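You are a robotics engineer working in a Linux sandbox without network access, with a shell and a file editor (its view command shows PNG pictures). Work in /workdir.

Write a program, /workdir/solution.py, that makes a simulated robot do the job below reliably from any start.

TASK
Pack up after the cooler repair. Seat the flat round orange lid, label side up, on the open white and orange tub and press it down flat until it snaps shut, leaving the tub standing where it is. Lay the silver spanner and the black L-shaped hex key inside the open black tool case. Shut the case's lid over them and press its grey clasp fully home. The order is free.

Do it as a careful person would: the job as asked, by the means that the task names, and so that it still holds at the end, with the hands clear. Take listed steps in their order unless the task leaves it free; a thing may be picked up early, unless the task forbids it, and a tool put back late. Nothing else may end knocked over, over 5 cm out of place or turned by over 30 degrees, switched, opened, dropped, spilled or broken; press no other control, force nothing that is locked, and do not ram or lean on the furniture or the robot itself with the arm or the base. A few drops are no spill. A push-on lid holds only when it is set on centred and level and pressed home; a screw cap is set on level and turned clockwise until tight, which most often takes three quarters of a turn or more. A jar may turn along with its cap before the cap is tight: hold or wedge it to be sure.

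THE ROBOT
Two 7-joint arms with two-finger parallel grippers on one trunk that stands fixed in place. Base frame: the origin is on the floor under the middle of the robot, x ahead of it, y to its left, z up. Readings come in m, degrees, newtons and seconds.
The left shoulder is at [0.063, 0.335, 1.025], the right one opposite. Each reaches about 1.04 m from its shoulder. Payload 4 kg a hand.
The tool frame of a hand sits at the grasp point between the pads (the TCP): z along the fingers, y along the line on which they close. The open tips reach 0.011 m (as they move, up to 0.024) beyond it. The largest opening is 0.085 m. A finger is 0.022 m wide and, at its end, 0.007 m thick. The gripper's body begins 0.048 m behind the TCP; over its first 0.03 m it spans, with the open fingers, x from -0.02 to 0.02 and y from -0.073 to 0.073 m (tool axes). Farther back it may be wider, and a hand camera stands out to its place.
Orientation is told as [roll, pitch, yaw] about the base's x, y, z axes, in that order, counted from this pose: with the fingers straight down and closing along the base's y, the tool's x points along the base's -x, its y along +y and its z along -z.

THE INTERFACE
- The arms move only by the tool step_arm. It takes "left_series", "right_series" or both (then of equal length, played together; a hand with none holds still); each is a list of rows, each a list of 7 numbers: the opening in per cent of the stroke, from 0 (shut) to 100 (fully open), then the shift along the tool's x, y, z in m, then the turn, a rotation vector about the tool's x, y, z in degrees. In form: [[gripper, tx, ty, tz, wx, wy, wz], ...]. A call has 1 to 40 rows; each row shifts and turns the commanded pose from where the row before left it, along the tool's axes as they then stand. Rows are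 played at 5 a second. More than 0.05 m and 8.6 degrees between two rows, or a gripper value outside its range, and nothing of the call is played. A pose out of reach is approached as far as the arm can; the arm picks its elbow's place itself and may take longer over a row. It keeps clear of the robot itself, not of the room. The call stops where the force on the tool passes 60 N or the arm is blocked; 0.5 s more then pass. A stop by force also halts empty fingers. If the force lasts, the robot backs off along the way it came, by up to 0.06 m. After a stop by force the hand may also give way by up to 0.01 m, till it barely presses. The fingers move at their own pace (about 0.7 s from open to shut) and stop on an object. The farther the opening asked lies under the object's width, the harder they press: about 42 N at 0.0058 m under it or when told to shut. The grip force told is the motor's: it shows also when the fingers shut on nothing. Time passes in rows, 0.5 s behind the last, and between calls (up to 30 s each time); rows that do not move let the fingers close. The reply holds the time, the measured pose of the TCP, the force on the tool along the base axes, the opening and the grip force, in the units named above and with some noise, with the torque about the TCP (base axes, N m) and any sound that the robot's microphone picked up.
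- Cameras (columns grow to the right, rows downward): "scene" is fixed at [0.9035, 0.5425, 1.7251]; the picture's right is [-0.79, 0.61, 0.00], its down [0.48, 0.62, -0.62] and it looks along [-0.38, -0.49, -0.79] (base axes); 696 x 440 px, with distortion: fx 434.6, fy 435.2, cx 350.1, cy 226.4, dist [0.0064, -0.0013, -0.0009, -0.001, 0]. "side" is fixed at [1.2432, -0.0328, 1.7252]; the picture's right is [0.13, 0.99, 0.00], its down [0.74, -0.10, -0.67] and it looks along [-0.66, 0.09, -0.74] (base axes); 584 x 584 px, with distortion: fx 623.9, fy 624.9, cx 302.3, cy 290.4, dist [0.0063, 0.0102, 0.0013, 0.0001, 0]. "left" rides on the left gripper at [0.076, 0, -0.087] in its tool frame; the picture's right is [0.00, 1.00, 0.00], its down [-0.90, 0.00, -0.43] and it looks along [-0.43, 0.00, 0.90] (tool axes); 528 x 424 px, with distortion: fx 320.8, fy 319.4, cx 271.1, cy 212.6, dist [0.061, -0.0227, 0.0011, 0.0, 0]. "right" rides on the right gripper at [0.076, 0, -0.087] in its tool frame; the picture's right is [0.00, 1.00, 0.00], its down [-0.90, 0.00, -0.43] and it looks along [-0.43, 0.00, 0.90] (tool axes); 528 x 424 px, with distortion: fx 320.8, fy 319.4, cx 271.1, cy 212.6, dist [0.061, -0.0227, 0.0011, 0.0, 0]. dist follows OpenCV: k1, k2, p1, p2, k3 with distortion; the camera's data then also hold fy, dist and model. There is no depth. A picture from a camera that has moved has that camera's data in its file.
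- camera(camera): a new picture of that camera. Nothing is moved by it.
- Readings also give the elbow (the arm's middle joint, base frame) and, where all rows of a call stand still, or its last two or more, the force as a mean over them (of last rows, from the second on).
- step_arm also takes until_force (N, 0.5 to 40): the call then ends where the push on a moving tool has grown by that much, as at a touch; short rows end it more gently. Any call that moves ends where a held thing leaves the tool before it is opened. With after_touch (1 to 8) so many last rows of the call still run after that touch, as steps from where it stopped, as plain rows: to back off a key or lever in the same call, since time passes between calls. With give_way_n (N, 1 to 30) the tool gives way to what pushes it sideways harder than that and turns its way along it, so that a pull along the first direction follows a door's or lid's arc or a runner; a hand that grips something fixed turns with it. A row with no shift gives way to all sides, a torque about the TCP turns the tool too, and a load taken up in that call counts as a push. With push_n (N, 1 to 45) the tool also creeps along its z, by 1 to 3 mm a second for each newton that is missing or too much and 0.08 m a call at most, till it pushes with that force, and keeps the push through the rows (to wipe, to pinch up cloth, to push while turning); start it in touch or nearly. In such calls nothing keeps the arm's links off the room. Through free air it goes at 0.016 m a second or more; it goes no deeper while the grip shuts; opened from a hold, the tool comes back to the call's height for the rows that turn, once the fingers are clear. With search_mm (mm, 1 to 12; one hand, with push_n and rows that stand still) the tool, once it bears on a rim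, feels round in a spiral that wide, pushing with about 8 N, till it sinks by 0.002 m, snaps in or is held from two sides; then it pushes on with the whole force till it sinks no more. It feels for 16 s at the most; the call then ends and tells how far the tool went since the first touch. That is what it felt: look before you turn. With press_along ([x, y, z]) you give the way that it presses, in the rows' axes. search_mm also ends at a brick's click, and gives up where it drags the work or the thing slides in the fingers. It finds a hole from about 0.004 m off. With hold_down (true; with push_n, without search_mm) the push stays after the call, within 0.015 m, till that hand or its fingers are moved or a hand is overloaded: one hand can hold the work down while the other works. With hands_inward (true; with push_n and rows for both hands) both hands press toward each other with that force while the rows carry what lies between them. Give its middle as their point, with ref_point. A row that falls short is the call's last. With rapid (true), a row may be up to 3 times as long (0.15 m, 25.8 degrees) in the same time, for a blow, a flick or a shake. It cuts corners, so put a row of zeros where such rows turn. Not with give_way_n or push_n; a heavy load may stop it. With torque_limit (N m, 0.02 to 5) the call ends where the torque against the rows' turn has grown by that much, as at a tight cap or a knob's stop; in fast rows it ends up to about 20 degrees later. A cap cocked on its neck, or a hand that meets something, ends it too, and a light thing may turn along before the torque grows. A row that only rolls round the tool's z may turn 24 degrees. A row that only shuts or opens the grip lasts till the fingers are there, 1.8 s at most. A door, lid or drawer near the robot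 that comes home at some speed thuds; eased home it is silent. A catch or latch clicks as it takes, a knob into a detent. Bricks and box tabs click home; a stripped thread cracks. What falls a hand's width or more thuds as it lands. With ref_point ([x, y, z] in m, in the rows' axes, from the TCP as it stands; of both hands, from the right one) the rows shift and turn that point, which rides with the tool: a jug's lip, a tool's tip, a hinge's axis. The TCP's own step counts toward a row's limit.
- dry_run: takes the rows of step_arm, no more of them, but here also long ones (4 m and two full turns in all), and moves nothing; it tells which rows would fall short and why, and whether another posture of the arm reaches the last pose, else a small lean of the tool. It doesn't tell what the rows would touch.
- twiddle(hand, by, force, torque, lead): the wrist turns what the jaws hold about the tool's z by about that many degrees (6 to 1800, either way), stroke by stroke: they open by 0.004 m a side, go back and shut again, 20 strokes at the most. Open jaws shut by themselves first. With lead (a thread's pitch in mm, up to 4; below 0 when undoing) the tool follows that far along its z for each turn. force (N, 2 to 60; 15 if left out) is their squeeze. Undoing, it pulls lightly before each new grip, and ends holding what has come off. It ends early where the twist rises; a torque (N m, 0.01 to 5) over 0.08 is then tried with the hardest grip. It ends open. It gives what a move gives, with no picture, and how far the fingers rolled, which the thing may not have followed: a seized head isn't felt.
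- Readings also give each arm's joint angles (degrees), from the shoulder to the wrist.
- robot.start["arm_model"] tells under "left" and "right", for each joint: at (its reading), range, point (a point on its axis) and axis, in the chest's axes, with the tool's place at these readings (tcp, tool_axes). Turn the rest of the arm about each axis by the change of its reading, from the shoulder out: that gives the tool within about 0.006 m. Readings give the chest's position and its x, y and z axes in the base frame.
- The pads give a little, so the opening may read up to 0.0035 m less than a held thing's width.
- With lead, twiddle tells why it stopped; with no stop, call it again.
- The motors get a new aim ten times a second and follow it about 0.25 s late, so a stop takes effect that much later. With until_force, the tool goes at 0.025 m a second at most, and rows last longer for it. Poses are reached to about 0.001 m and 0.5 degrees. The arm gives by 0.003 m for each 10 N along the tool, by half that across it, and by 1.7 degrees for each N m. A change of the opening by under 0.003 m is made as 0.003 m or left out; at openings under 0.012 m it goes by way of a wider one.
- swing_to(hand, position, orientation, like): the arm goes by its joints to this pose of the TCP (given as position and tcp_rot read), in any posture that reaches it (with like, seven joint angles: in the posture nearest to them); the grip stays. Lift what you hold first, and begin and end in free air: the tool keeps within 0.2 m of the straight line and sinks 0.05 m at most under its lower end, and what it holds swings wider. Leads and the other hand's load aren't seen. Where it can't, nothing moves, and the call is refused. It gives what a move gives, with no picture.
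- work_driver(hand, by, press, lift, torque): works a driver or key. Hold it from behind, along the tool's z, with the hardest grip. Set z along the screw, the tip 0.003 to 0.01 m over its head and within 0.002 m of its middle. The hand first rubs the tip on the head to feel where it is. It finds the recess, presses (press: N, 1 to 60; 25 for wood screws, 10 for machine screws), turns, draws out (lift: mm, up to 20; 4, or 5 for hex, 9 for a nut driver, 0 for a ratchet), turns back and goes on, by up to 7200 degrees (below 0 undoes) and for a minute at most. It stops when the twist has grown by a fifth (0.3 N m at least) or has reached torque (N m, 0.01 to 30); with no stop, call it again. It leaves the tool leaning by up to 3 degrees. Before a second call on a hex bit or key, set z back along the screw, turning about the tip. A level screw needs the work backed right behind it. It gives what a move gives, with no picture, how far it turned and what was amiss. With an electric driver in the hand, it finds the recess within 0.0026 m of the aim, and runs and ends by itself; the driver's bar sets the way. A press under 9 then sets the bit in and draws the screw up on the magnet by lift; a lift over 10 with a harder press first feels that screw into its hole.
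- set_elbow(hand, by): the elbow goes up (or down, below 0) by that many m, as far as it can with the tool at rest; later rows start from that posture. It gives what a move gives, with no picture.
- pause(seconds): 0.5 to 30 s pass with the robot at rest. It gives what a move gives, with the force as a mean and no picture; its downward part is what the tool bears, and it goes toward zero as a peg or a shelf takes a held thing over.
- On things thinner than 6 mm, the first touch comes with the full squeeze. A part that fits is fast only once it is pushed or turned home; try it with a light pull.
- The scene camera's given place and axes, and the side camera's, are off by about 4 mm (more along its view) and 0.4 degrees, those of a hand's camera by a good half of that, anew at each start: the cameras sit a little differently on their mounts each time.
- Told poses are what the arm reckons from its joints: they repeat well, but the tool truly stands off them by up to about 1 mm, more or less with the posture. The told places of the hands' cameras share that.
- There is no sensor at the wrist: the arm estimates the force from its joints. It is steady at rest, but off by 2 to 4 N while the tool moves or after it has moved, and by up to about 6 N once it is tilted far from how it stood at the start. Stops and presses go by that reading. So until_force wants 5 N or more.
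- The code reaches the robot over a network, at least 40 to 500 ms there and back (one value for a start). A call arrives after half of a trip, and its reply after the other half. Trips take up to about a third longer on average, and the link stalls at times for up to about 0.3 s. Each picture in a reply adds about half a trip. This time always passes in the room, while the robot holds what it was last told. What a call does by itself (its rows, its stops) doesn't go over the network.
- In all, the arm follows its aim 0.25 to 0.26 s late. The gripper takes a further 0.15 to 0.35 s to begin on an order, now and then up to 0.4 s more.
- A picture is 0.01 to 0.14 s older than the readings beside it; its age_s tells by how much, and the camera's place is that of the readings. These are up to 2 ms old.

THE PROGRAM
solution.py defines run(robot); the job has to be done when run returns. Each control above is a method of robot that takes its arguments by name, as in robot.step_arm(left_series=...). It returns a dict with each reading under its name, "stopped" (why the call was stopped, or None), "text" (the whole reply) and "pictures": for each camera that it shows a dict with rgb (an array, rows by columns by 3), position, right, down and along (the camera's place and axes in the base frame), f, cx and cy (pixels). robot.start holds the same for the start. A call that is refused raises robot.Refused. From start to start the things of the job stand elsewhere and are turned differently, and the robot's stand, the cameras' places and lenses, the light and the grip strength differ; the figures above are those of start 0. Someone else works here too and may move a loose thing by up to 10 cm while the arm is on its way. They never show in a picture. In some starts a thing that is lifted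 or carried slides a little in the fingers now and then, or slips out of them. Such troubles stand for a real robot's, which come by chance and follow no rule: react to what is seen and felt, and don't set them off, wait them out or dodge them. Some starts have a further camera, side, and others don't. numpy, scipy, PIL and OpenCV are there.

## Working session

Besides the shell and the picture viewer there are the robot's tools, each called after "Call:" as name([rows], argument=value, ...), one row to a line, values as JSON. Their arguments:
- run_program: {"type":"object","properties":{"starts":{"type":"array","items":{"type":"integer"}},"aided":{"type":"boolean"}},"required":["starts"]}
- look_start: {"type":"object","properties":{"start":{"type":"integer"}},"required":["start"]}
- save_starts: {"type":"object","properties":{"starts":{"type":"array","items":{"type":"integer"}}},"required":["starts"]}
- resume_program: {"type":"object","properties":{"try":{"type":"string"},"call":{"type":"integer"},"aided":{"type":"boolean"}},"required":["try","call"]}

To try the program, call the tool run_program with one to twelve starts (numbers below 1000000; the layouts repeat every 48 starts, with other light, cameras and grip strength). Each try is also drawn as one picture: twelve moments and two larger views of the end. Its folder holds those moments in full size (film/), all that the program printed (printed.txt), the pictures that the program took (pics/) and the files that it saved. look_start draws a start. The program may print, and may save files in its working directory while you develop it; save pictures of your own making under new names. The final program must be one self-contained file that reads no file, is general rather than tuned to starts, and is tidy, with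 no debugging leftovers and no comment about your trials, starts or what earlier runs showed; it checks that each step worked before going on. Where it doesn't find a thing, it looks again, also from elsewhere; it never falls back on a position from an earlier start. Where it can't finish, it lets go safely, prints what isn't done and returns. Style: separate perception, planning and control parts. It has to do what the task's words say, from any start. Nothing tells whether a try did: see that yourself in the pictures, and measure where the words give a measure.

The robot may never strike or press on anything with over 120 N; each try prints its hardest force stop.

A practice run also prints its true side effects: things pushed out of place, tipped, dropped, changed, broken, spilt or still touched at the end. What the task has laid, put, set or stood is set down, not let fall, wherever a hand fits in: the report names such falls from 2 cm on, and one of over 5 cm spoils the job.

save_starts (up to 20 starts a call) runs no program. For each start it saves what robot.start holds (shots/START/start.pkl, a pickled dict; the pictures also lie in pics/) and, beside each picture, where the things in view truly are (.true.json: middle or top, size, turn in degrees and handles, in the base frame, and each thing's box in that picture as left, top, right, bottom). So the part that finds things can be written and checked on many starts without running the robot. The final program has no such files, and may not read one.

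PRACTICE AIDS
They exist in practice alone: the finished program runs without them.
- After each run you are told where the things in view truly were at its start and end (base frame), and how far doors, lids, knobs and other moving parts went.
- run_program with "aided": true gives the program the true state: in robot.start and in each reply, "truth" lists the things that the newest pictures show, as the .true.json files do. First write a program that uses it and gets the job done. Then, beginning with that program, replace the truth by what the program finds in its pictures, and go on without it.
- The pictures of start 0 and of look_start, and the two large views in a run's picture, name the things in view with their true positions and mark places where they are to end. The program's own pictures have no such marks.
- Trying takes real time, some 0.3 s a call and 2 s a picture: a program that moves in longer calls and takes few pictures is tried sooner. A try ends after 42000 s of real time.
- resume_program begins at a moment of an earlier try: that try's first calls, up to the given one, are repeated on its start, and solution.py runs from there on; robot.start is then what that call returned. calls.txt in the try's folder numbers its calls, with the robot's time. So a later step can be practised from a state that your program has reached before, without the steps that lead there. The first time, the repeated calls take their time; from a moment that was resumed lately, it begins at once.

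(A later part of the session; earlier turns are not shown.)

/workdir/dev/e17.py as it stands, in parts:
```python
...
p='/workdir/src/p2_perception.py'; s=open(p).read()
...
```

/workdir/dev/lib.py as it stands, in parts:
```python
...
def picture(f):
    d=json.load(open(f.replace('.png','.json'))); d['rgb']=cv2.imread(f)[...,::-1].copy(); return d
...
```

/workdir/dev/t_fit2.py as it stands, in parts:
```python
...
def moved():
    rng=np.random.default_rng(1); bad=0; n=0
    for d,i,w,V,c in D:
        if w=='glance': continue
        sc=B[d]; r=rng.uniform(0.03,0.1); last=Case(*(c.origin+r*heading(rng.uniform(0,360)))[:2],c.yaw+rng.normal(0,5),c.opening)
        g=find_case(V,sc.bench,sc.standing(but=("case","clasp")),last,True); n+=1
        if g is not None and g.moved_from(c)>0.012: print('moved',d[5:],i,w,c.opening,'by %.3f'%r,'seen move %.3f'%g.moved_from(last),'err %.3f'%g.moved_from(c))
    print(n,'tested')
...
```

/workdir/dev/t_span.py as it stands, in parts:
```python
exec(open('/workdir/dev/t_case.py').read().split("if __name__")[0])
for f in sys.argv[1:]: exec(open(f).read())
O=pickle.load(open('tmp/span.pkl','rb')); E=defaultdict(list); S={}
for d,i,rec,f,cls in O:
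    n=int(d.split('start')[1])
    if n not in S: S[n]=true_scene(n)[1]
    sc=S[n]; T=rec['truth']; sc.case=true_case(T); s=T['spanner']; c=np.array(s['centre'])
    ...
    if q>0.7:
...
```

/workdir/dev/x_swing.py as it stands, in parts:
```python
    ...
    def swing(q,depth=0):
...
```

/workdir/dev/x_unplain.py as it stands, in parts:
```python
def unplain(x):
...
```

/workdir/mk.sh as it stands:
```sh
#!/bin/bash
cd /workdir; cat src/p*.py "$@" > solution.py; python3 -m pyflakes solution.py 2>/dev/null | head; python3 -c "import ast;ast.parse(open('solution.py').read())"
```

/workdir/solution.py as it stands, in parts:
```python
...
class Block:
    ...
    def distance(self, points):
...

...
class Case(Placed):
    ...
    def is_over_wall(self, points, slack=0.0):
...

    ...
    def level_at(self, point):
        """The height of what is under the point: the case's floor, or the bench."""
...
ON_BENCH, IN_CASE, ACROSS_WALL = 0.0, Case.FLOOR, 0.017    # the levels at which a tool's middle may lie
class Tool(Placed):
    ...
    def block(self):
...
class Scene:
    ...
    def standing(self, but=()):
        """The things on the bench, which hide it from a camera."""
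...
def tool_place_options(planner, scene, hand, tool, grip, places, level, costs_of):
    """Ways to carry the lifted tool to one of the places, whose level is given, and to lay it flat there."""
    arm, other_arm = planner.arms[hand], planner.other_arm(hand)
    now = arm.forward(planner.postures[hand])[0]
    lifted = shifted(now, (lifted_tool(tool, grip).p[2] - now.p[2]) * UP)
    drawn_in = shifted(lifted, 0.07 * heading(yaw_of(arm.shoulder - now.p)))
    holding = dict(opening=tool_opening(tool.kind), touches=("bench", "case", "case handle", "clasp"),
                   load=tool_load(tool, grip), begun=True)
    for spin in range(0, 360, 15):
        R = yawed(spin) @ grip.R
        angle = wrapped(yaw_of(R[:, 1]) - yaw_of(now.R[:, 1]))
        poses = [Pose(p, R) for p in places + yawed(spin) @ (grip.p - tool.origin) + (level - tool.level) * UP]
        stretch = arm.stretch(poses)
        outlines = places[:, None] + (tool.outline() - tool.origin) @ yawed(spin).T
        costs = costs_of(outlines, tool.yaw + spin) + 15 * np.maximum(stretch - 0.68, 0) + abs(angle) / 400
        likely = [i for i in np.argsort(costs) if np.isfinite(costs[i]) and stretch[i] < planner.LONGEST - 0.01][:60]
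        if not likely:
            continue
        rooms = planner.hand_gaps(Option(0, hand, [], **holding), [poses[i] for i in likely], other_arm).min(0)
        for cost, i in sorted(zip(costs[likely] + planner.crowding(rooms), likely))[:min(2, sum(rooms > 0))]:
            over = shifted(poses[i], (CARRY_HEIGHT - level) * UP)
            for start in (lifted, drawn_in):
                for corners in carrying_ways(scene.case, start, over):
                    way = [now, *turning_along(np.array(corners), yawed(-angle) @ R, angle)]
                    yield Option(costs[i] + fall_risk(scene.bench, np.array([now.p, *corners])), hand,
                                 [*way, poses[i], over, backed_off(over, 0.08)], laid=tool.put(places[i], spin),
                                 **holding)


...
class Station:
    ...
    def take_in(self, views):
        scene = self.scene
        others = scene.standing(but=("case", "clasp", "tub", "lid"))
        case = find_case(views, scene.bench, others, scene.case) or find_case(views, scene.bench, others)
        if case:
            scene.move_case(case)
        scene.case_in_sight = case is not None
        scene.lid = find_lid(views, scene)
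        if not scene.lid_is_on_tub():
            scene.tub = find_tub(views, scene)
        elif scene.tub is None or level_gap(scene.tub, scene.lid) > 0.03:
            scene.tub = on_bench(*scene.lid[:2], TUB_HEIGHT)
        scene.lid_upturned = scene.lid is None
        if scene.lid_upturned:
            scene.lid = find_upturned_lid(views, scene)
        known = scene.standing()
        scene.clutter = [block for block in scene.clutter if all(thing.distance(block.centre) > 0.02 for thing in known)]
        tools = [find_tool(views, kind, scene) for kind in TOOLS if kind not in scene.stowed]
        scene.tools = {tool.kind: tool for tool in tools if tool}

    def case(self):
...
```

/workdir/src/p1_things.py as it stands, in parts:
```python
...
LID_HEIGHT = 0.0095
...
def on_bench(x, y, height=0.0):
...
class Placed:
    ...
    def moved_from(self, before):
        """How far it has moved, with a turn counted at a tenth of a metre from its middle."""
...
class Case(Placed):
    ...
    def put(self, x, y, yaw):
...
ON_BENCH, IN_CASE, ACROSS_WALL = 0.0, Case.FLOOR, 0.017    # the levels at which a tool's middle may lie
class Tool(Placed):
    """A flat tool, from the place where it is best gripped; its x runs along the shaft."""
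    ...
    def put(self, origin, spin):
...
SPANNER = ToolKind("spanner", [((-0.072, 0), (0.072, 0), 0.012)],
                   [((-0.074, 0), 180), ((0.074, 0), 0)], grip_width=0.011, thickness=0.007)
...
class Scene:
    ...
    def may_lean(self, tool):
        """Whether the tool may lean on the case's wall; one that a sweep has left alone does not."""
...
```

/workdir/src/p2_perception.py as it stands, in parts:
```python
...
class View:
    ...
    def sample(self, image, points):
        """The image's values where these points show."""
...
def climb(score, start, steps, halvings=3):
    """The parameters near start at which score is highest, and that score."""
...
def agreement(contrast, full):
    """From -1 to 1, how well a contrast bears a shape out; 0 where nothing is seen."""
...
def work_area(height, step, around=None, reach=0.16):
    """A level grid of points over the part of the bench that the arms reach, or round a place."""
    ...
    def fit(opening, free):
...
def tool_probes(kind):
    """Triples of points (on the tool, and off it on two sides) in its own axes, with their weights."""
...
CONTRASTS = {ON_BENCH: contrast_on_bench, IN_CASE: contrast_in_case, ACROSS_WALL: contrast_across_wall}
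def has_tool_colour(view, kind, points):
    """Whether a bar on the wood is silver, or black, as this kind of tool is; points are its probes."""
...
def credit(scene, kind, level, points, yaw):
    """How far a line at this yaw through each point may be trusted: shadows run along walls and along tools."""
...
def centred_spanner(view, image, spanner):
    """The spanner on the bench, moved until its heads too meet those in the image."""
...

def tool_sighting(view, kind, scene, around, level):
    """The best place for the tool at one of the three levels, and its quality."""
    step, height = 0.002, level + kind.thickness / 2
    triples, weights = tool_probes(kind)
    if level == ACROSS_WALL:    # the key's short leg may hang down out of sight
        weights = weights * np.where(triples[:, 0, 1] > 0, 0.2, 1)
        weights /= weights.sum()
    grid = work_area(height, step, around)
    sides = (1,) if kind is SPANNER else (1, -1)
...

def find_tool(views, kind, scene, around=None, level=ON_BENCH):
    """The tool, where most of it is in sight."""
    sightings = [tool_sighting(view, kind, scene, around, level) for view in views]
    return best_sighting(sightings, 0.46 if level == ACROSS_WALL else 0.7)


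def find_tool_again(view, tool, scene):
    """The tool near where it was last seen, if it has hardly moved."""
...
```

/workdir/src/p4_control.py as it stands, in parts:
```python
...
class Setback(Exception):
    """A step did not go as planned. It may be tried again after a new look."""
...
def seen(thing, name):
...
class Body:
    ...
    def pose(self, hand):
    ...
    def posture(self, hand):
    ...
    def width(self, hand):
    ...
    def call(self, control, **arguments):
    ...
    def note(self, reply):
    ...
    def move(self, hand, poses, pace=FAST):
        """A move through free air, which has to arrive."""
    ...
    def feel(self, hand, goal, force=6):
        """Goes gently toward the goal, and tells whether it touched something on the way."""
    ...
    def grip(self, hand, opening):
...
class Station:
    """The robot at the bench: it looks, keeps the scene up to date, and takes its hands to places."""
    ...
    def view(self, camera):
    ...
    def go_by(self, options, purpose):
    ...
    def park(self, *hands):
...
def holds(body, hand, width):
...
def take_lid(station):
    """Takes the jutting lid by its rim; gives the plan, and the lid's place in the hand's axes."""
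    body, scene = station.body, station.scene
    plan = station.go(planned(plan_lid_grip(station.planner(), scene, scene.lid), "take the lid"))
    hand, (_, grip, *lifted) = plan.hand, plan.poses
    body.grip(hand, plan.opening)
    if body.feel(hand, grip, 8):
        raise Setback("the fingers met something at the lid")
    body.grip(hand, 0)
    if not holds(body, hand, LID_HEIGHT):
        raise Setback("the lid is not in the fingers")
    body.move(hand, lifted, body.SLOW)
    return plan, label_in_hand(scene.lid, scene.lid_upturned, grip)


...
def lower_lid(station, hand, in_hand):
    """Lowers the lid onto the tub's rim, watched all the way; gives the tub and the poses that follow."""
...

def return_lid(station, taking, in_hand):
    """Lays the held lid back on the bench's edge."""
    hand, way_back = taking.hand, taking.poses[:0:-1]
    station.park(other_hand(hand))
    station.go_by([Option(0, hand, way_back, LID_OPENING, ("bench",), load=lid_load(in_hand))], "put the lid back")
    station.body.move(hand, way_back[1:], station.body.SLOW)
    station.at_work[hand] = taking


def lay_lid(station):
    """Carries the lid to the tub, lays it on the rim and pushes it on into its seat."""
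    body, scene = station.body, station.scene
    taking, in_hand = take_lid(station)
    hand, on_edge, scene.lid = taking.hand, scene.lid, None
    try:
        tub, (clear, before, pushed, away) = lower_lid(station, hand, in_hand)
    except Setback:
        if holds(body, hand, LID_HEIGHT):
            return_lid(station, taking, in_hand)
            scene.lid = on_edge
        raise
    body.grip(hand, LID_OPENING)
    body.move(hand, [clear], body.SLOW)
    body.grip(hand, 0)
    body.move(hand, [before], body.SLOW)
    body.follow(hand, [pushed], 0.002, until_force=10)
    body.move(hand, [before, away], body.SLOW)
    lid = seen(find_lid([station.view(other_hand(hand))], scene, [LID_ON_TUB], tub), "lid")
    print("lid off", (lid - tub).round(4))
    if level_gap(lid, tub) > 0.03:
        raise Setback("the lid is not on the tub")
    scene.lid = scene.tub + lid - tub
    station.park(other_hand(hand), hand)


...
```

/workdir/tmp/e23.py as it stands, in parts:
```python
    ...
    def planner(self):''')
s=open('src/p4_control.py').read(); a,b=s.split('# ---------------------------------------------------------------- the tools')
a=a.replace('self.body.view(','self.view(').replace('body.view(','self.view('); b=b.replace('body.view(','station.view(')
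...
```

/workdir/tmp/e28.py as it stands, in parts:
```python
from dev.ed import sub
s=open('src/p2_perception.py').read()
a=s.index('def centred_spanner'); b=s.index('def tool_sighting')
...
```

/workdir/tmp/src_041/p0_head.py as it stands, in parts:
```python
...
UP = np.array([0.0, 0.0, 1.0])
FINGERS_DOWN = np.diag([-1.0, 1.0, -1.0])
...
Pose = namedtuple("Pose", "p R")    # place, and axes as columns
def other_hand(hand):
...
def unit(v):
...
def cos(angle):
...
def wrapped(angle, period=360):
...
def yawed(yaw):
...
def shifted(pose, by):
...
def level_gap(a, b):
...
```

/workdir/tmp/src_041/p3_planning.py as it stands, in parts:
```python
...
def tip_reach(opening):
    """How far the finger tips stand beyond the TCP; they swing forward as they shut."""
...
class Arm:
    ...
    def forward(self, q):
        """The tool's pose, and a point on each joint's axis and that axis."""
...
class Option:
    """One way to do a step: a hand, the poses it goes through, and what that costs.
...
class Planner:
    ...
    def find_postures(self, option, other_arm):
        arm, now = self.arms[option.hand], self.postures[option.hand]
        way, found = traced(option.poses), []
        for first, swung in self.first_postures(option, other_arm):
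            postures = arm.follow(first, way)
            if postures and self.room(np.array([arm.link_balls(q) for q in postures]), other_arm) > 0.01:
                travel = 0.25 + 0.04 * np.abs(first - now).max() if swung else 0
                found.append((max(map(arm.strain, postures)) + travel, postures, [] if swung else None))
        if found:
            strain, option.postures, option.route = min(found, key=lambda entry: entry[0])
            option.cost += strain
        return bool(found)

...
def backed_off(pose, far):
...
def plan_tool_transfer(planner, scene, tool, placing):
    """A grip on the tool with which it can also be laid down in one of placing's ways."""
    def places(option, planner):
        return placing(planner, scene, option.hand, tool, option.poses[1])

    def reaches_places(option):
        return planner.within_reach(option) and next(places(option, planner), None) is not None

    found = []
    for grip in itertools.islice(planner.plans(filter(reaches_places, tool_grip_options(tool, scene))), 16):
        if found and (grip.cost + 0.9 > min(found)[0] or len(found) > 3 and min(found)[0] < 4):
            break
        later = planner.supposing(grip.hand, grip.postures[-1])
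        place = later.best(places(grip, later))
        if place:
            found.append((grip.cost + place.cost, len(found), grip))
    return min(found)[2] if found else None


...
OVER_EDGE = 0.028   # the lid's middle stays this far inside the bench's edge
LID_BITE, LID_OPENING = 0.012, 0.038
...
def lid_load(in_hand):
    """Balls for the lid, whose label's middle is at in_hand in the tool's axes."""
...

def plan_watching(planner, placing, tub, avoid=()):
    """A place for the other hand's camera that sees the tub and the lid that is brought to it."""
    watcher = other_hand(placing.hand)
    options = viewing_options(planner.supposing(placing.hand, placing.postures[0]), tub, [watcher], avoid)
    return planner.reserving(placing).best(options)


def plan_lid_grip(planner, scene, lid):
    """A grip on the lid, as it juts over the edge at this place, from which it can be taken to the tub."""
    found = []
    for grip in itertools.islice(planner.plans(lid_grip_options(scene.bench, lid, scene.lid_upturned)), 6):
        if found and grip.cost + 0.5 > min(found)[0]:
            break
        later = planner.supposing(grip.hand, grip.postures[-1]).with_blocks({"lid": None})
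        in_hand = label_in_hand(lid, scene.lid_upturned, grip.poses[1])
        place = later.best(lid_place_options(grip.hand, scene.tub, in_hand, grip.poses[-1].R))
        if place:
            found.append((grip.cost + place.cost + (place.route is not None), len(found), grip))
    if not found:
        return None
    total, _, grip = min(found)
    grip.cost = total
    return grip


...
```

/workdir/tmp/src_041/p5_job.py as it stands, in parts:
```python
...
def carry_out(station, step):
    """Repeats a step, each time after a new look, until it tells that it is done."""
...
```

```bash
cd /workdir && cp -r src tmp/src_e28 && cat > tmp/e29.py <<'EOF'
from dev.ed import sub
sub('p2','''    """The tool near where it was last seen, if it has hardly moved."""
    leans = scene.may_lean(tool)
    found = find_tool([view], tool.kind, scene, tool.origin, ACROSS_WALL if leans else tool.level)
    if found is None:
        return None
    yaw = tool.yaw + wrapped(found.yaw - tool.yaw, 180 if tool.kind is SPANNER else 360)
    found = Tool(tool.kind, *found.origin[:2], yaw, found.mirrored, tool.level)
    return found if found.moved_from(tool) < (0.035 if leans else 0.02) else None
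''','''    """The tool near where it was last seen; the spanner's ends are told apart as they were then."""
    found = find_tool([view], tool.kind, scene, tool.origin, ACROSS_WALL if scene.may_lean(tool) else tool.level)
    if found and tool.kind is SPANNER and abs(wrapped(found.yaw - tool.yaw)) > 90:
        return found.put(found.origin, 180)
    return found
''')
sub('p1','''        self.last_held = {} ''','''        self.seen_close = {}        # tools that a close look has shown elsewhere than they were thought to be
        self.last_held = {} ''')
sub('p4','''    def look_for(self, kind):''','''    def confirm_tool(self, hand, tool, slack):
        """The last look before the hand goes to a tool. If it lies elsewhere, the next try starts from there."""
        found = find_tool_again(self.view(hand), tool, self.scene)
        if found is None or found.moved_from(tool) > slack:
            self.scene.seen_close[tool.kind] = found
            raise Setback(f"the {tool.kind.name} is not where it was")
        found.level = tool.level
        return found

    def look_for(self, kind):''')
sub('p4','''    found = find_tool_again(station.view(hand), tool, station.scene)
    if found is None:
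        raise Setback(f"the {kind.name} is not where it was")
    off_middle''','''    found = station.confirm_tool(hand, tool, 0.035 if station.scene.may_lean(tool) else 0.02)
    off_middle''')
sub('p4','''    found = find_tool_again(station.view(hand), tool, station.scene)
    if found is None or level_gap(found.origin, tool.origin) > 0.008:
        raise Setback(f"the {tool.kind.name} is not where it was")
''','''    station.confirm_tool(hand, tool, 0.012)
''')
sub('p4','''    tool = seen(scene.tools.get(kind) or station.look_for(kind), kind.name)''','''    tool = seen(scene.seen_close.pop(kind, None) or scene.tools.get(kind) or station.look_for(kind), kind.name)''')
# ---- B
sub('p4','''    def swing(self, hand, goal, like):
        orientation = Rotation.from_matrix(goal.R @ FINGERS_DOWN).as_euler("xyz", degrees=True)
        self.note(self.call("swing_to", hand=hand, position=goal.p.tolist(), orientation=orientation.tolist(),
                            like=np.degrees(like).tolist()))
        if self.readings["stopped"]:''','''    def swing(self, hand, goal, like, halvings=2):
        """Goes by the joints to the pose, in the posture nearest to like; in parts, if the whole is refused."""
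        orientation = Rotation.from_matrix(goal.R @ FINGERS_DOWN).as_euler("xyz", degrees=True)
        try:
            self.note(self.call("swing_to", hand=hand, position=goal.p.tolist(), orientation=orientation.tolist(),
                                like=np.degrees(like).tolist()))
        except Setback:
            if not halvings:
                raise
            middle = (self.posture(hand) + like) / 2
            self.swing(hand, self.arms[hand].forward(middle)[0], middle, halvings - 1)
            self.swing(hand, goal, like, halvings - 1)
        if self.readings["stopped"]:''')
EOF
PYTHONPATH=. python3 tmp/e29.py; ./mk.sh; cat dev/x_flip.py dev/x_swing.py tmp/x_scene29.py dev/x_unplain.py | cut -c1-260; grep -n "" runs/043_start29/trace.txt | sed -n '330,400p' | cut -c1-230
```

```text
# ---- experiment: lay the lid upside down, then recover
def run(robot):
    station=Station(robot); body=station.body; scene=station.scene; station.survey()
    slide_lid(station); scene.lid_upturned=True
    plan,in_hand=take_lid(station); R=plan.poses[-1].R; hand=plan.hand
    body.move(hand,[Pose(p.p,R) for p in plan.poses[4:0:-1]],body.SLOW); body.grip(hand,LID_OPENING)
    body.move(hand,[Pose(plan.poses[0].p,R)],body.SLOW); station.at_work.clear()
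    body.grip(hand,0); push=Pose(plan.poses[1].p+0.04*R[:,2]+0.003*UP,R); body.move(hand,[Pose(plan.poses[0].p+0.001*UP,R)],body.SLOW); body.follow(hand,[Pose(plan.poses[1].p+0.002*UP,R)],0.004); body.move(hand,[Pose(plan.poses[0].p,R)],body.SLOW)
    print('->',carry_out(station,seal_tub))

def run(robot):
    np.set_printoptions(linewidth=200,precision=3,suppress=True)
    robot.start.setdefault('pictures',{})
    station=Station(robot); body=station.body; scene=station.scene=unplain(_pickle.loads(_b64.b64decode(_SC)))
    body.openings['left']=0; now=body.pose('left'); arm=body.arms['left']
    in_hand=np.array([0.013,-0.005,0.07]); pick=None
    for plan in itertools.islice(station.planner().plans(lid_place_options('left',scene.tub,in_hand,now.R)),7):
        first=plan.route and arm.forward(plan.route[0])[0].p
        print(round(plan.cost,2),plan.poses[0].p,plan.route and (len(plan.route),first,np.degrees(plan.route[-1]).round(0)))
        if plan.route and not pick and abs(first[2]-1.18)<0.01: pick=plan
    def swing(q,depth=0):
        try:
            body.swing('left',arm.forward(q)[0],q); print('ok',depth,np.degrees(body.posture('left')).round(0),body.pose('left').p,body.width('left'))
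        except Setback as s:
            print('no',depth,np.degrees(q).round(0),arm.forward(q)[0].p,s)
            if depth>2: raise
            swing((q+body.posture('left'))/2,depth+1); swing(q,depth+1)
    for q in pick.route: swing(q)

import base64 as _b64
_SC=b'gASVTwgAAAAAAACMA29iapSMBVNjZW5llIwEZGljdJRdlCiMBWJlbmNolGgAjAVCZW5jaJRoAl2UKIwGb3JpZ2lulIwWbnVtcHkuX2NvcmUubXVsdGlhcnJheZSMDF9yZWNvbnN0cnVjdJSTlIwFbnVtcHmUjAduZGFycmF5lJOUSwCFlEMBYpSHlFKUKEsBSwOFlGgLjAVkdHlwZZSTlIwCZjiUiYiHlFKUKEsDjAE8lE5OTkr/////Sv////

def unplain(x):
    if isinstance(x,tuple) and x[0]=='obj': o=object.__new__(globals()[x[1]]); vars(o).update(unplain(x[2])); return o
    if isinstance(x,tuple) and x[0]=='kind': return {k.name:k for k in TOOLS}[x[1]]
    if isinstance(x,tuple) and x[0]=='dict': return {unplain(k):unplain(v) for k,v in x[1]}
    if isinstance(x,list): return [unplain(v) for v in x]
    return x
330:231 VIEW 76 right glance<carry_out 
331:      find_case [0.5204 0.07  ] -51.8 0 1.0s
332:      find_lid None 0.1s
333:      find_tub [0.5149 0.4283 0.969 ] 0.1s
334:      find_upturned_lid [0.3747 0.4796 0.8895] 0.1s
335:      plan_lid_grip left 2.66 {} 5.7s
336:      plan_lid_grip left 2.70 {} 6.6s
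337:      plan_lid_grip left 2.64 {} 4.4s
338:      plan_lid_grip left 2.74 {} 5.5s
339:      plan_lid_grip left 1.98 {} 2.5s
340:      plan_lid_grip left 3.03 {} 2.4s
341:      plan_lid_slide [0.3102 0.3998 0.8895] 27.2s
342:232 607 move<travel<go l [0.3745, 0.4798, 1.0334] F [0.3, -0.3, 0.0] w 0.0852   
343:233 VIEW 77 left slide_lid<seal_tub<carry_out 
344:      find_upturned_lid [0.3734 0.4799 0.8895] 0.1s
345:      find_bench_edge [0.2848 0.6505] -0.2  0.0s
346:234 610 grip<slide_lid<seal_tub l [0.3747, 0.4796, 1.0338] F [0.2, 0.4, -0.2] w 0.0   
347:235 612 move<come_down_on<slide_lid l [0.3739, 0.4796, 0.922] F [-0.1, -0.1, -1.1] w 0.0   
348:236 615 feel<come_down_on<slide_lid l [0.3738, 0.4799, 0.9077] F [-0.6, 0.6, -0.2] w 0.0 stopped in row 7 (left hand): the force on the tool changed by as much  
349:237 619 draw_along<slide_lid<seal_tub l [0.3127, 0.3982, 0.9075] F [2.3, 2.7, 6.8] w 0.0    | lid [[0.312 0.397 0.885] 166.0 180]
350:238 622 move<slide_lid<seal_tub l [0.311, 0.3972, 1.0252] F [-0.4, -0.6, -3.3] w 0.0    | lid [[0.311 0.396 0.885] 166.0 180]
351:239 624 grip<slide_lid<seal_tub l [0.311, 0.3973, 1.0247] F [-0.3, -0.8, -3.0] w 0.0852   
352:240 VIEW 78 left slide_lid<seal_tub<carry_out 
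353:      find_upturned_lid [0.3116 0.3981 0.8895] 0.0s
354:      find_bench_edge [0.2833 0.6505] -0.2  0.0s
355:241 628 move<travel<go l [0.4417, 0.3603, 1.3496] F [-0.2, -1.9, 1.2] w 0.0852   
356:      plan_lid_grip left 2.05 {} 2.6s
357:242 635 swing<travel<go l [0.337, 0.5053, 1.0411] F [-0.8, 0.1, 0.7] w 0.0852   
358:243 638 swing<travel<go l [0.2529, 0.5081, 1.0194] F [-0.2, -1.7, 2.0] w 0.0852   
359:244 641 swing<travel<go l [0.1747, 0.5155, 1.0859] F [0.4, -0.4, 1.5] w 0.0852   
360:245 643 swing<travel<go l [0.2175, 0.4724, 0.8859] F [-0.3, -0.4, 0.9] w 0.0852   
361:246 645 grip<take_lid<lay_lid l [0.2175, 0.4727, 0.886] F [-0.4, -0.4, 0.9] w 0.0379   
362:247 650 feel<take_lid<lay_lid l [0.2518, 0.4374, 0.8855] F [0.2, -1.5, 1.5] w 0.0379   
363:248 651 grip<take_lid<lay_lid l [0.2519, 0.4372, 0.8857] F [-0.2, -1.3, 1.9] w 0.0096    | lid [[0.311 0.396 0.886] 166.0 180]
364:249 660 move<take_lid<lay_lid l [0.3024, 0.4373, 0.9804] F [0.1, -1.5, 1.9] w 0.0096    | lid [[0.356 0.392 0.991] 153.0 123]
365:250 669 move<take_lid<lay_lid l [0.3024, 0.4374, 0.9804] F [0.0, -1.1, 1.7] w 0.0096    | lid [[0.344 0.38 0.986] 107.0 28]
366:251 672 move<take_lid<lay_lid l [0.3019, 0.4373, 0.9801] F [0.7, -0.3, 2.3] w 0.0096    | lid [[0.342 0.379 0.98] 104.0 1]
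367:252 676 swing<travel<go l [0.2597, 0.48, 1.1811] F [0.8, -1.0, 3.0] w 0.0096    | lid [[0.3 0.422 1.181] 104.0 1]
368:      SETBACK 5 no way to put the lid back
369:253 679 grip<travel<go l [0.2597, 0.4799, 1.1807] F [0.7, -0.9, 3.1] w 0.0852  ['heard: thud, thud'] 
370:254 681 swing<travel<go l [0.26, 0.4802, 1.2699] F [1.4, -0.3, 1.5] w 0.0852   
371:255 686 swing<travel<go l [0.468, 0.4091, 1.0712] F [-0.3, -1.0, -0.3] w 0.0852   
372:256 691 swing<travel<go l [0.4399, 0.3604, 1.3508] F [1.5, -0.6, 0.4] w 0.0852   
373:257 VIEW 79 left glance<carry_out 
374:258 VIEW 80 right glance<carry_out 
375:      find_case [0.5204 0.0715] -53.1 0 0.8s
376:      find_lid None 0.1s
377:      find_tub [0.5146 0.4284 0.969 ] 0.1s
378:      find_upturned_lid None 0.1s
379:      SETBACK 6 the lid is not seen
380:259 VIEW 81 left survey<carry_out 
381:260 VIEW 82 right survey<carry_out 
382:261 699 move<travel<go l [0.4401, 0.0004, 1.3506] F [1.4, -0.8, 1.6] w 0.0852   
383:262 VIEW 83 left survey<carry_out 
384:263 703 move<travel<go l [0.5798, 0.1519, 1.3512] F [-0.9, -0.3, 0.7] w 0.0852   
385:264 704 move<travel<go l [0.5806, 0.1497, 1.3496] F [0.0, -1.6, 1.9] w 0.0852   
386:265 VIEW 84 left survey<carry_out 
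387:266 710 move<travel<go l [0.3606, 0.5482, 1.3503] F [-0.3, -2.0, 0.1] w 0.0848   
388:267 VIEW 85 left survey<carry_out 
389:268 714 move<travel<go l [0.4404, 0.359, 1.3503] F [0.5, -0.5, 1.2] w 0.0852   
390:269 718 move<travel<go r [0.5789, -0.1509, 1.351] F [0.7, 0.2, 0.5] w 0.0852   
391:270 VIEW 86 right survey<carry_out 
392:271 724 move<travel<go r [0.4005, -0.6196, 1.3508] F [1.6, 1.8, 1.5] w 0.0852   
393:272 VIEW 87 right survey<carry_out 
394:273 728 move<travel<go r [0.4399, -0.3805, 1.3509] F [0.6, -0.5, 1.7] w 0.0852   
395:274 VIEW 88 scene survey<carry_out 
396:275 VIEW 89 side survey<carry_out 
397:      find_case [0.5209 0.068 ] -51.6 0 4.0s
398:      find_lid None 0.3s
399:      find_tub [0.5146 0.4284 0.969 ] 0.4s
400:      find_upturned_lid None 0.5s
```

```bash
cd /workdir && cat > tmp/e30.py <<'EOF'
from dev.ed import sub
sub('p4','''        except Setback:
            self.failed.append(plan)
            raise
        if len(plan.poses) > 1:''','''        except Setback:
            if plan.load is None or body.width(hand) > 0.003:   # a load that slips is not the plan's fault
                self.failed.append(plan)
            raise
        if len(plan.poses) > 1:''')
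sub('p3','''                travel = 0.25 + 0.04 * np.abs(first - now).max() if swung else 0
''','''                travel = swung * (0.25 + 0.04 * np.abs(first - now).max()) * (1 if option.load is None else 4)
''')
sub('p3','''grip.cost + place.cost + (place.route is not None), len(found), grip''','''grip.cost + place.cost, len(found), grip''')
sub('p3','''def plan_watching(''','''def lid_return_options(bench, hand, in_hand, R):
    """Ways to lay the held lid back on the bench's edge; failing that, to let it go just over the bench."""
    for spin, roll, y in itertools.product(range(-180, 180, 15), (0, 180), np.arange(-0.4, 0.5, 0.07)):
        axes = yawed(spin) @ R @ yawed(roll)
        to_middle = axes @ (in_hand * (1, 0, 1))
        over_edge = unit(to_middle - tip_reach(LID_HEIGHT) * axes[:, 2]) @ bench.axes[:, 0] > cos(30)
        cost, depth, height = (0, OVER_EDGE, 0.0058) if over_edge else (3, 0.12, 0.052)
        middle = on_bench(0, y, height) + (depth - bench.depth(on_bench(0, y))) * bench.axes[:, 0]
        down = Pose(middle - to_middle, axes)
        if bench.holds(middle + 0.07 * bench.axes[:, 1]):
            yield Option(cost + roll / 120 + abs(spin) / 200, hand,
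                         [shifted(down, 0.09 * UP + 0.05 * bench.axes[:, 0]), shifted(down, 0.024 * UP), down,
                          backed_off(down, 0.05)], LID_OPENING, ("bench",), load=lid_load(in_hand))


def plan_watching(''')
sub('p4','''    """Takes the jutting lid by its rim; gives the plan, and the lid's place in the hand's axes."""''','''    """Grips the jutting lid by its rim; gives the plan, and the lid's place in the hand's axes."""''')
sub('p4','''    hand, (_, grip, *lifted) = plan.hand, plan.poses
''','''    hand, grip = plan.hand, plan.poses[1]
''')
sub('p4','''    body.move(hand, lifted, body.SLOW)
    return plan, label_in_hand''','''    return plan, label_in_hand''')
s=open('src/p4_control.py').read()
a=s.index('def return_lid'); b=s.index('''    body.grip(hand, LID_OPENING)
    body.move(hand, [clear]''')
open('src/p4_control.py','w').write(s[:a]+'''def return_lid(station, hand, in_hand, R):
    """Lays the held lid back on the bench; R are axes of the hand in which its label is up."""
    body = station.body
    with contextlib.suppress(Setback):
        station.park(other_hand(hand))
    for _ in range(3):
        with contextlib.suppress(Setback):
            if holds(body, hand, LID_HEIGHT):
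                plan = station.go_by(lid_return_options(station.scene.bench, hand, in_hand, R), "put the lid back")
                _, above, down, away = plan.poses
                body.move(hand, [above], body.SLOW)
                body.feel(hand, down, 8)
                body.grip(hand, LID_OPENING)
                del station.at_work[hand]
                body.move(hand, [away], body.SLOW)
                station.scene.lid = on_bench(*(down.p + down.R @ in_hand)[:2], LID_HEIGHT)


def lay_lid(station):
    """Carries the lid to the tub, lays it on the rim and pushes it on into its seat."""
    body, scene = station.body, station.scene
    taking, in_hand = take_lid(station)
    hand, scene.lid = taking.hand, None
    try:
        body.move(hand, taking.poses[2:], body.SLOW)
        tub, (clear, before, pushed, away) = lower_lid(station, hand, in_hand)
    except Setback:
        if holds(body, hand, LID_HEIGHT):
            return_lid(station, hand, in_hand, taking.poses[-1].R)
        raise
'''+s[b:])
EOF
PYTHONPATH=. python3 tmp/e30.py
cat > dev/x_return.py <<'EOF'


def run(robot):
    robot.start.setdefault('pictures',{})
    station=Station(robot); body=station.body; scene=station.scene=unplain(_pickle.loads(_b64.b64decode(_SC)))
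    body.openings['left']=0; scene.lid=None; R=body.pose('left').R; R=np.column_stack([np.cross(np.sign(R[2,1])*UP,unit(R[:,2]*(1,1,0))),np.sign(R[2,1])*UP,unit(R[:,2]*(1,1,0))])
    t=_time.process_time(); return_lid(station,'left',np.array([0.013,-0.005,0.07]),R); print('returned',scene.lid,_time.process_time()-t)
    print('->',carry_out(station,seal_tub))
EOF
./mk.sh dev/trace.py tmp/x_scene29.py dev/x_unplain.py dev/x_return.py
```

```text
(no output)
```

Call:
resume_program(try="043_start29", call=325, aided=true)

```text
start 29: the program ran to its end; ended at 877 s after 99 calls; force stops 0; side effects: none; picture: runs/047_start29/film.png
truly, at the start (base frame, m): hand cleaner tub middle [0.513, 0.427, 0.925], turned -102.0 degrees; spanner middle [0.589, -0.489, 0.883], turned 116.0 degrees; tool case top [0.517, 0.074, 0.884], turned -51.0 degrees; hex key middle [0.424, -0.154, 0.882], turned 13.0 degrees; tool case lid middle [0.45, 0.157, 1.01], turned to 92.1 degrees (shut 0.0, open 105.0); tool case clasp middle [0.591, -0.018, 0.889], turned to 75.0 degrees (shut 0.0, open 75.0); lid middle [0.37, 0.32, 0.885], turned -90.0 degrees; tool case middle [0.505, 0.06, 0.893], turned -51.0 degrees
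truly, at the end (base frame, m): hand cleaner tub middle [0.513, 0.427, 0.925], turned -102.0 degrees; tool case top [0.519, 0.067, 0.884], turned -51.0 degrees; tool case lid middle [0.519, 0.067, 0.91], turned to -0.0 degrees (shut 0.0, open 105.0); tool case clasp middle [0.588, -0.018, 0.905], turned to 0.0 degrees (shut 0.0, open 75.0); lid middle [0.513, 0.427, 0.968], turned 107.0 degrees; stoneware bowl middle [0.78, 0.41, 0.903], turned -90.0 degrees; tool case middle [0.507, 0.054, 0.893], turned -51.0 degrees
truly, parts that move: tool case lid turns from 0 (shut) to 105 (open) degrees: 92.1 at the start, -0 to 92.1 on the way, -0 at the end; tool case clasp turns from 0 (shut) to 75 (open) degrees: 75 at the start, 0 to 75 on the way, 0 at the end
returned [0.31041423 0.43864555 0.8895    ] 1.8287631049999997
setback: the lid is not seen
lid off [-0.0006  0.0006  0.005 ]
pressed 33 ['snap']
-> True
```

```bash
cd /workdir && cut -c1-210 runs/047_start29/trace.txt | head -70
```

```text
1 676 swing<travel<go l [0.3021, 0.4376, 1.0804] F [0.7, -0.1, 2.0] w 0.0096    | eaner tub [[0.513 0.427 0.925] -102.0 0] | tool case [-51.0] |  case lid [[0.519 0.067 0.91] -0.0] | ase clasp [[0.588 -0.018 0.
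2 680 swing<swing<travel l [0.2796, 0.3811, 1.0169] F [-0.8, 0.3, 3.3] w 0.0096    | lid [[0.319 0.325 1.036] 127.0 97] | case body [[0.507 0.054 0.893] -51.0 0]
3 683 swing<swing<travel l [0.2929, 0.4623, 0.976] F [0.5, -2.1, 2.4] w 0.0096    | lid [[0.358 0.434 0.979] 178.0 177]
4 686 move<return_lid l [0.2438, 0.4621, 0.9098] F [1.0, -0.9, 3.3] w 0.0096    | lid [[0.309 0.434 0.912] 178.0 177]
5 689 feel<return_lid l [0.2438, 0.4621, 0.8854] F [-0.6, -0.2, 2.2] w 0.0096    | lid [[0.309 0.434 0.888] 178.0 177]
6 691 grip<return_lid l [0.2438, 0.4621, 0.8856] F [-0.1, -0.2, 2.1] w 0.0384    | lid [[0.309 0.434 0.885] 177.0 180]
7 693 move<return_lid l [0.2003, 0.4866, 0.8857] F [1.1, -0.2, 3.7] w 0.0384   
8 696 grip<travel<go l [0.2006, 0.4864, 0.8857] F [1.1, -0.3, 3.7] w 0.0848   
9 697 swing<travel<go l [0.1131, 0.5376, 0.8865] F [-0.2, 0.3, 1.4] w 0.0848   
10 700 swing<travel<go l [0.2874, 0.6195, 1.0083] F [0.2, 0.1, -0.7] w 0.0848   
11 704 swing<travel<go l [0.4398, 0.36, 1.3507] F [-0.5, -2.1, 1.9] w 0.0848   
12 VIEW 0 left glance<carry_out 
13 VIEW 1 right glance<carry_out 
      find_case [0.5194 0.0705] -52.2 0 0.9s
      find_lid None 0.1s
      find_tub [0.5143 0.4286 0.969 ] 0.1s
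      find_upturned_lid None 0.1s
      SETBACK 0 the lid is not seen
14 VIEW 2 left survey<carry_out 
15 VIEW 3 right survey<carry_out 
16 712 move<travel<go l [0.4392, 0.0007, 1.3505] F [0.5, -1.3, 1.4] w 0.0848   
17 VIEW 4 left survey<carry_out 
18 716 move<travel<go l [0.5801, 0.1493, 1.3498] F [1.1, -0.7, -0.3] w 0.0848   
19 VIEW 5 left survey<carry_out 
20 722 move<travel<go l [0.3611, 0.5503, 1.3505] F [0.7, -0.2, 1.4] w 0.0848   
21 VIEW 6 left survey<carry_out 
22 726 move<travel<go l [0.4407, 0.3607, 1.3497] F [-0.3, -0.9, 1.0] w 0.0848   
23 730 move<travel<go r [0.5802, -0.151, 1.3509] F [0.2, 1.3, 0.9] w 0.0852    | ed cooler [[0.881 -0.286 1.052] -74.0 180]
24 VIEW 7 right survey<carry_out 
25 736 move<travel<go r [0.3998, -0.6214, 1.3507] F [1.2, 0.0, -0.2] w 0.0852   
26 VIEW 8 right survey<carry_out 
27 740 move<travel<go r [0.4395, -0.38, 1.3491] F [1.1, -0.8, 1.2] w 0.0852   
      find_case [0.5214 0.07  ] -51.9 0 3.6s
      find_lid None 0.3s
      find_tub [0.5143 0.4286 0.969 ] 0.4s
      find_upturned_lid [0.3141 0.4366 0.8895] 0.4s
      find_clutter [<<run_path>.Block object at 0x7f88834baf90>] 0.0s
      plan_lid_grip left 1.47 {} 1.5s
      plan_lid_slide [0.3104 0.4366 0.8895] 1.5s
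28 750 move<travel<go l [0.3139, 0.437, 1.0336] F [-1.3, 0.1, -1.4] w 0.0848   
29 VIEW 9 left slide_lid<seal_tub<carry_out 
      find_upturned_lid [0.3103 0.4356 0.8895] 0.1s
      find_bench_edge [0.2826 0.6505] -0.2  0.0s
30 754 move<travel<go l [0.4406, 0.3609, 1.3509] F [1.2, -0.3, -0.7] w 0.0848   
      plan_lid_grip left 1.47 {} 1.1s
31 760 swing<travel<go l [0.2873, 0.6479, 1.0406] F [0.8, 0.1, 1.5] w 0.0848   
32 763 swing<travel<go l [0.1265, 0.5577, 0.8862] F [2.2, -0.5, 2.4] w 0.0848   
33 765 swing<travel<go l [0.2083, 0.4994, 0.886] F [-0.5, -1.0, 0.5] w 0.0848   
34 766 grip<take_lid<lay_lid l [0.208, 0.4997, 0.886] F [-0.5, -0.9, 0.5] w 0.0379   
35 771 feel<take_lid<lay_lid l [0.2483, 0.4713, 0.8863] F [-1.0, 0.3, 1.6] w 0.0379   
36 773 grip<take_lid<lay_lid l [0.2481, 0.4715, 0.8861] F [-1.1, 0.2, 1.7] w 0.0096    | lid [[0.309 0.434 0.886] 177.0 180]
37 782 move<lay_lid<seal_tub l [0.2983, 0.4715, 0.9803] F [-1.3, -0.2, 2.1] w 0.0092    | lid [[0.358 0.431 0.985] 163.0 123]
38 790 move<lay_lid<seal_tub l [0.298, 0.4715, 0.9805] F [-0.8, -0.2, 0.7] w 0.0096    | lid [[0.354 0.426 0.982] 115.0 28]
39 794 move<lay_lid<seal_tub l [0.2976, 0.4717, 0.9805] F [1.3, -1.0, 2.0] w 0.0096    | lid [[0.355 0.427 0.977] 113.0 4]
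40 797 move<travel<go l [0.3462, 0.5554, 1.0447] F [1.4, -0.3, 1.2] w 0.0096    | lid [[0.403 0.511 1.041] 113.0 4]
      plan_watching right 1.11 {} 0.1s
41 803 move<travel<go r [0.412, 0.2557, 1.1949] F [1.5, 3.2, 2.3] w 0.0852   
42 VIEW 10 right bring_lid<lower_lid<lay_lid 
      find_lid [0.4024 0.507  1.0494] 0.0s
      find_tub [0.5119 0.4286 0.969 ] 0.1s
43 808 move<lower_lid<lay_lid l [0.4462, 0.4847, 1.0007] F [-0.4, -1.1, 2.1] w 0.0096    | lid [[0.503 0.44 0.997] 113.0 4] | ware bowl [[0.78 0.41 0.903] -90.0 0]
44 809 move<lower_lid<lay_lid l [0.4475, 0.4835, 0.9998] F [0.3, 0.9, 1.7] w 0.0096    | lid [[0.504 0.439 0.996] 113.0 4]
45 VIEW 11 right lower_lid<lay_lid<seal_tub 
      find_lid [0.5007 0.4366 1.0043] 0.0s
46 811 move<lower_lid<lay_lid l [0.4476, 0.4846, 0.9988] F [0.4, 0.7, 1.7] w 0.0096    | lid [[0.504 0.44 0.995] 113.0 4]
47 814 feel<lower_lid<lay_lid l [0.4475, 0.4847, 0.9746] F [0.8, -1.2, 4.5] w 0.0092    | lid [[0.504 0.44 0.974] 113.0 1]
48 VIEW 12 right lower_lid<lay_lid<seal_tub 
49 816 grip<lay_lid<seal_tub l [0.4474, 0.4843, 0.9742] F [-0.2, 0.9, 1.4] w 0.0384    | lid [[0.504 0.44 0.972] 113.0 7]
50 818 move<lay_lid<seal_tub l [0.4189, 0.5044, 0.9741] F [1.3, -1.0, 2.8] w 0.0384   
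51 820 grip<lay_lid<seal_tub l [0.4192, 0.5043, 0.9741] F [1.2, -0.8, 2.8] w 0.0   
```

```bash
cd /workdir && grep -l -i "warning" runs/*/printed.txt | tail -5; grep -h -i "warning" runs/0[34]*/printed.txt | sort | uniq -c | cut -c1-200; ./mk.sh; awk 'length>120{print FILENAME": "FNR": "length}' src/*.py; python3 - <<'EOF'
import ast,re,collections
s=open('solution.py').read(); t=ast.parse(s)
words=collections.Counter(re.findall(r'[A-Za-z_]\w*',re.sub(r'""".*?"""|#[^\n]*','',s,flags=re.S)))
print([w for w,c in words.items() if c==1 and re.search(r'(def|class) '+w+r'\b|\b'+w+r'\b[\w, .]* = ',s)])
for f in ast.walk(t):
    if isinstance(f,ast.FunctionDef):
        names=collections.Counter(n.id for n in ast.walk(f) if isinstance(n,ast.Name) and isinstance(n.ctx,ast.Load))
        st={n.id for n in ast.walk(f) if isinstance(n,ast.Name) and isinstance(n.ctx,ast.Store)}|{a.arg for a in f.args.args}
        u=[n for n in st if n not in names and n not in('_','self')]
        if u: print(f.name,u)
        if f.end_lineno-f.lineno>38: print('long',f.name,f.end_lineno-f.lineno)
EOF
grep -n "print(" src/*.py
```

```text
runs/030_start4/printed.txt
      1 solution.py:1640: RuntimeWarning: invalid value encountered in sqrt
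src/p4_control.py: 280: 121
['run']
long find_case 41
long tool_sighting 52
tool_place_options ['cost']
src/p4_control.py:450:    print("in case:", kind.name, tool is laid, (tool.origin - laid.origin).round(3))
src/p4_control.py:581:    print("clasp force", force)
src/p4_control.py:746:    print("lid off", (lid - tub).round(4))
src/p4_control.py:773:        print("pressed", force, body.sounds)
src/p5_job.py:21:            print(f"setback: {setback}")
src/p5_job.py:47:    print("not done: " + "; ".join(faults) if faults else "done")
```

```bash
cd /workdir && cp solution.py tmp/sol_before_tidy.py && cat > tmp/e31.py <<'EOF'
from dev.ed import sub
s=open('src/p2_perception.py').read()
a=s.index('def tool_sighting'); b=s.index('def find_tool(')
open('src/p2_perception.py','w').write(s[:a]+'''class ToolSearch:
    """The search for one kind of tool, at one of the three levels, in one picture."""
    CELL = 0.002

    def __init__(self, view, kind, scene, level):
        self.view, self.kind, self.scene, self.level = view, kind, scene, level
        self.image, self.height = CONTRASTS[level](view, kind, scene), level + kind.thickness / 2
        self.clear = 0.5 if level == ACROSS_WALL else 0.25      # the contrast that counts as clear
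        self.triples, weights = tool_probes(kind)
        if level == ACROSS_WALL:    # the key's short leg may hang down out of sight
            weights = weights * np.where(self.triples[:, 0, 1] > 0, 0.2, 1)
        self.weights = weights / weights.sum()

    def quality(self, values, full):
        return agreement(np.minimum(values[..., 1], values[..., 2]) - values[..., 0], full) @ self.weights

    def likely_cells(self, grid, top):
        """The cells of a map from above on which the tool's middle may lie: those in narrow dark lines."""
        filled = np.nan_to_num(top, nan=np.nanmedian(top))
        groove = ndimage.grey_closing(filled, size=11) - filled
        groove[np.isnan(top) | (filled > ndimage.minimum_filter(filled, 3) + 0.1)] = 0
        if self.level == ACROSS_WALL:   # its middle may be over the wall, where nothing shows
            groove = ndimage.maximum_filter(groove, 3) + self.scene.case.is_over_wall(grid, 0.008)
            groove[~self.scene.case.is_over_wall(grid, 0.07)] = 0
        most = 6000 if self.level == ACROSS_WALL else 1500
        return np.argwhere(groove > max(0.15, np.partition(groove.ravel(), -most)[-most]))

    def rough_fits(self, around):
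        """The likeliest ways for the tool to lie, as (side, pose); side -1 is its mirror image."""
        grid = work_area(self.height, self.CELL, around)
        top = self.view.sample(self.image, grid)
        cells = [] if np.isnan(top).all() else self.likely_cells(grid, top)
        if not len(cells):
            return []
        places, fits = grid[tuple(cells.T)], []
        sides, period = ((1,), 180) if self.kind is SPANNER else ((1, -1), 360)
        for side, yaw in itertools.product(sides, range(0, period, 4)):
            offsets = np.round((self.triples * (1, side, 0)) @ yawed(yaw).T / self.CELL).astype(int)
            rows = np.clip(cells[:, 0, None, None] + offsets[..., 0], 0, top.shape[0] - 1)
            columns = np.clip(cells[:, 1, None, None] + offsets[..., 1], 0, top.shape[1] - 1)
            trust = credit(self.scene, self.kind, self.level, places, yaw)
            scores = trust * self.quality(top[rows, columns], self.clear)
            fits.append((scores.max(), side, (*places[scores.argmax(), :2], yaw)))
        return [fit[1:] for fit in sorted(fits, reverse=True)[:4]]

    def fine_fit(self, side, start):
        """The tool, moved from this start until it fits best, and its quality."""
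        view, kind, level = self.view, self.kind, self.level

        def probes(p):
            return on_bench(p[0], p[1], self.height) + (self.triples * (1, side, 0)) @ yawed(p[2]).T

        pose, _ = climb(lambda p: self.quality(view.sample(self.image, probes(p)), 1.0), start, (0.002, 0.002, 2))
        if level == ON_BENCH and not has_tool_colour(view, kind, probes(pose)):
            return None, 0.0
        place, values = on_bench(*pose[:2]), view.sample(self.image, probes(pose))
        under = self.scene.case.level_at(place) if level == ACROSS_WALL else level
        trust = credit(self.scene, kind, level, place, pose[2])
        if level == IN_CASE:    # what lies against a wall does not show
            trust = trust / max(np.isfinite(values).all(1) @ self.weights, 0.62)
        return Tool(kind, *pose, side < 0, under), trust * self.quality(values, self.clear)

    def sighting(self, around):
        """The best place for the tool, and its quality."""
        fits = [(None, 0.0), *itertools.starmap(self.fine_fit, self.rough_fits(around))]
        tool, quality = max(fits, key=lambda fit: fit[1])
        if tool and self.kind is SPANNER and self.level == ON_BENCH:
            tool = centred_spanner(self.view, self.image, tool)
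        return tool, quality


'''+s[b:])
sub('p2','[tool_sighting(view, kind, scene, around, level) for view in views]','[ToolSearch(view, kind, scene, level).sighting(around) for view in views]')
sub('p3','for cost, i in sorted(zip(costs[likely]','for _, i in sorted(zip(costs[likely]')
sub('p4','''    print("in case:", kind.name, tool is laid, (tool.origin - laid.origin).round(3))\n''','')
sub('p4','''    print("clasp force", force)\n''','')
sub('p4','''    print("lid off", (lid - tub).round(4))\n''','')
sub('p4','''        print("pressed", force, body.sounds)\n''','')
sub('p4','''        known = scene.standing()
        scene.clutter = [block for block in scene.clutter if all(thing.distance(block.centre) > 0.02 for thing in known)]
''','''        known = scene.standing()
        scene.clutter = [odd for odd in scene.clutter if all(thing.distance(odd.centre) > 0.02 for thing in known)]
''')
EOF
PYTHONPATH=. python3 tmp/e31.py; ./mk.sh; head -20 dev/t_case.py | cut -c1-200; cat >> dev/lib.py <<'EOF'
def tool_sighting(view,kind,scene,around,level): return ToolSearch(view,kind,scene,level).sighting(around)
EOF
cat dev/lib.py | cut -c1-200 | head -20
```

```text
exec(open('/workdir/dev/lib.py').read())
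def run_views(d):
    V=pickle.load(open(f'{d}/views.pkl','rb')); F=[f for f in sorted(glob.glob(f'{d}/pics/*.png'),key=lambda f:int(os.path.basename(f).split('_')[0])) if not os.path.basename(f).startswith('000_')]
    return list(zip(V,F))
def mk(rec,f,sc=None):
    p=picture(f); p['position']=rec.get('eye',p['position']); v=View(p,rec['balls'],np.zeros(3),sc); v.rgb=p['rgb']; return v
if __name__=='__main__':
    d=sys.argv[1]; R=run_views(d); ims=[]
    for i in map(int,sys.argv[2:]):
        rec,f=R[i]; v=mk(rec,f); c=true_case(rec['truth']); 
        ims.append(draw(v,pts=[case_outline(v,c)[0]]))
    while len(ims)%3: ims.append(ims[0]*0)
    cv2.imwrite('tmp/m1.png',np.vstack([np.hstack(ims[i:i+3]) for i in range(0,len(ims),3)]))
import glob,json,pickle,time,sys,os,warnings
def source(parts='p0 p1 p2 p3'):
    return ''.join(open(glob.glob(f'/workdir/src/{p}_*.py')[0]).read() for p in parts.split())
exec(source())
def picture(f):
    d=json.load(open(f.replace('.png','.json'))); d['rgb']=cv2.imread(f)[...,::-1].copy(); return d
def hand_view(f,opening=0.085):
    d=picture(f); A=np.column_stack([d['right'],d['down'],d['along']]); C=np.array([[0,1,0],[-0.903,0,-0.43],[-0.43,0,0.903]]).T
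    R=A@C.T; p=np.array(d['position'])-R@[0.076,0,-0.087]
    v=View(d,carried(hand_balls(opening),[Pose(p,R)])[0]); v.rgb=d['rgb']; return v
def draw(v,blocks=(),pts=(),s=1):
    im=cv2.resize(v.rgb[...,::-1].copy(),None,fx=s,fy=s); m=np.isnan(v.warm); m=cv2.resize(m.astype(np.uint8),None,fx=s,fy=s)>0; im[m]=im[m]//2+(60,0,0)
    for b in blocks:
        uv=(v.pixels(b.corners())+0.5)*s-0.5; cv2.polylines(im,[cv2.convexHull(np.round(np.clip(uv,-3000,3000)*8).astype(np.int32))],True,(0,255,0),1,cv2.LINE_AA,3)
    for P in pts:
        for u in (v.pixels(np.atleast_2d(P))+0.5)*s-0.5: cv2.circle(im,tuple(np.round(np.clip(u,-3000,3000)*8).astype(int).tolist()),8,(255,255,0),-1,cv2.LINE_AA,3)
    return im
def true_case(T):
    L=T['tool case lid']; f=np.cross([0,0,1],L['axis']); yaw=yaw_of(f)
    if 'tool case clasp' in T: yaw=yaw_of(np.array(T['tool case clasp']['pivot'])-L['pivot'])
```

```bash
cd /workdir && python3 - <<'EOF'
from dev.ed import sub
sub('p5','''        except Setback as setback:
''','''        except (Setback, ValueError) as setback:    # a fit may break down on a poor picture
''')
EOF
python3 dev/t_span.py | grep -v across | cut -c1-60; ./mk.sh dev/trace.py; cat dev/sum.py | cut -c1-220
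```

```text
near 44 missed 1 mean -1.1 sd 1.1 ['-4 042_start24:10', '-3 
far 79 missed 71 mean -1.1 sd 3.0 ['-14 042_start34:2', '-8 
in 67 missed 0 mean 0.2 sd 4.9 ['17 042_start18:41', '17 043
import sys,glob,re
for d in sorted(glob.glob(f'/workdir/runs/{sys.argv[1]}_start*'),key=lambda d:int(d.split('start')[1])):
    T=open(d+'/trace.txt').read().splitlines(); print('==',d.split('/')[-1],[l.split('find_mount')[1].strip()[:-5] for l in T if 'find_mount' in l][:2])
    for i,l in enumerate(T):
        if re.search(r"heard: (click|snap)|blocked|left the tool",l): print('  ',re.sub(r'<\w+','',l.split('|')[0])[:150])
```

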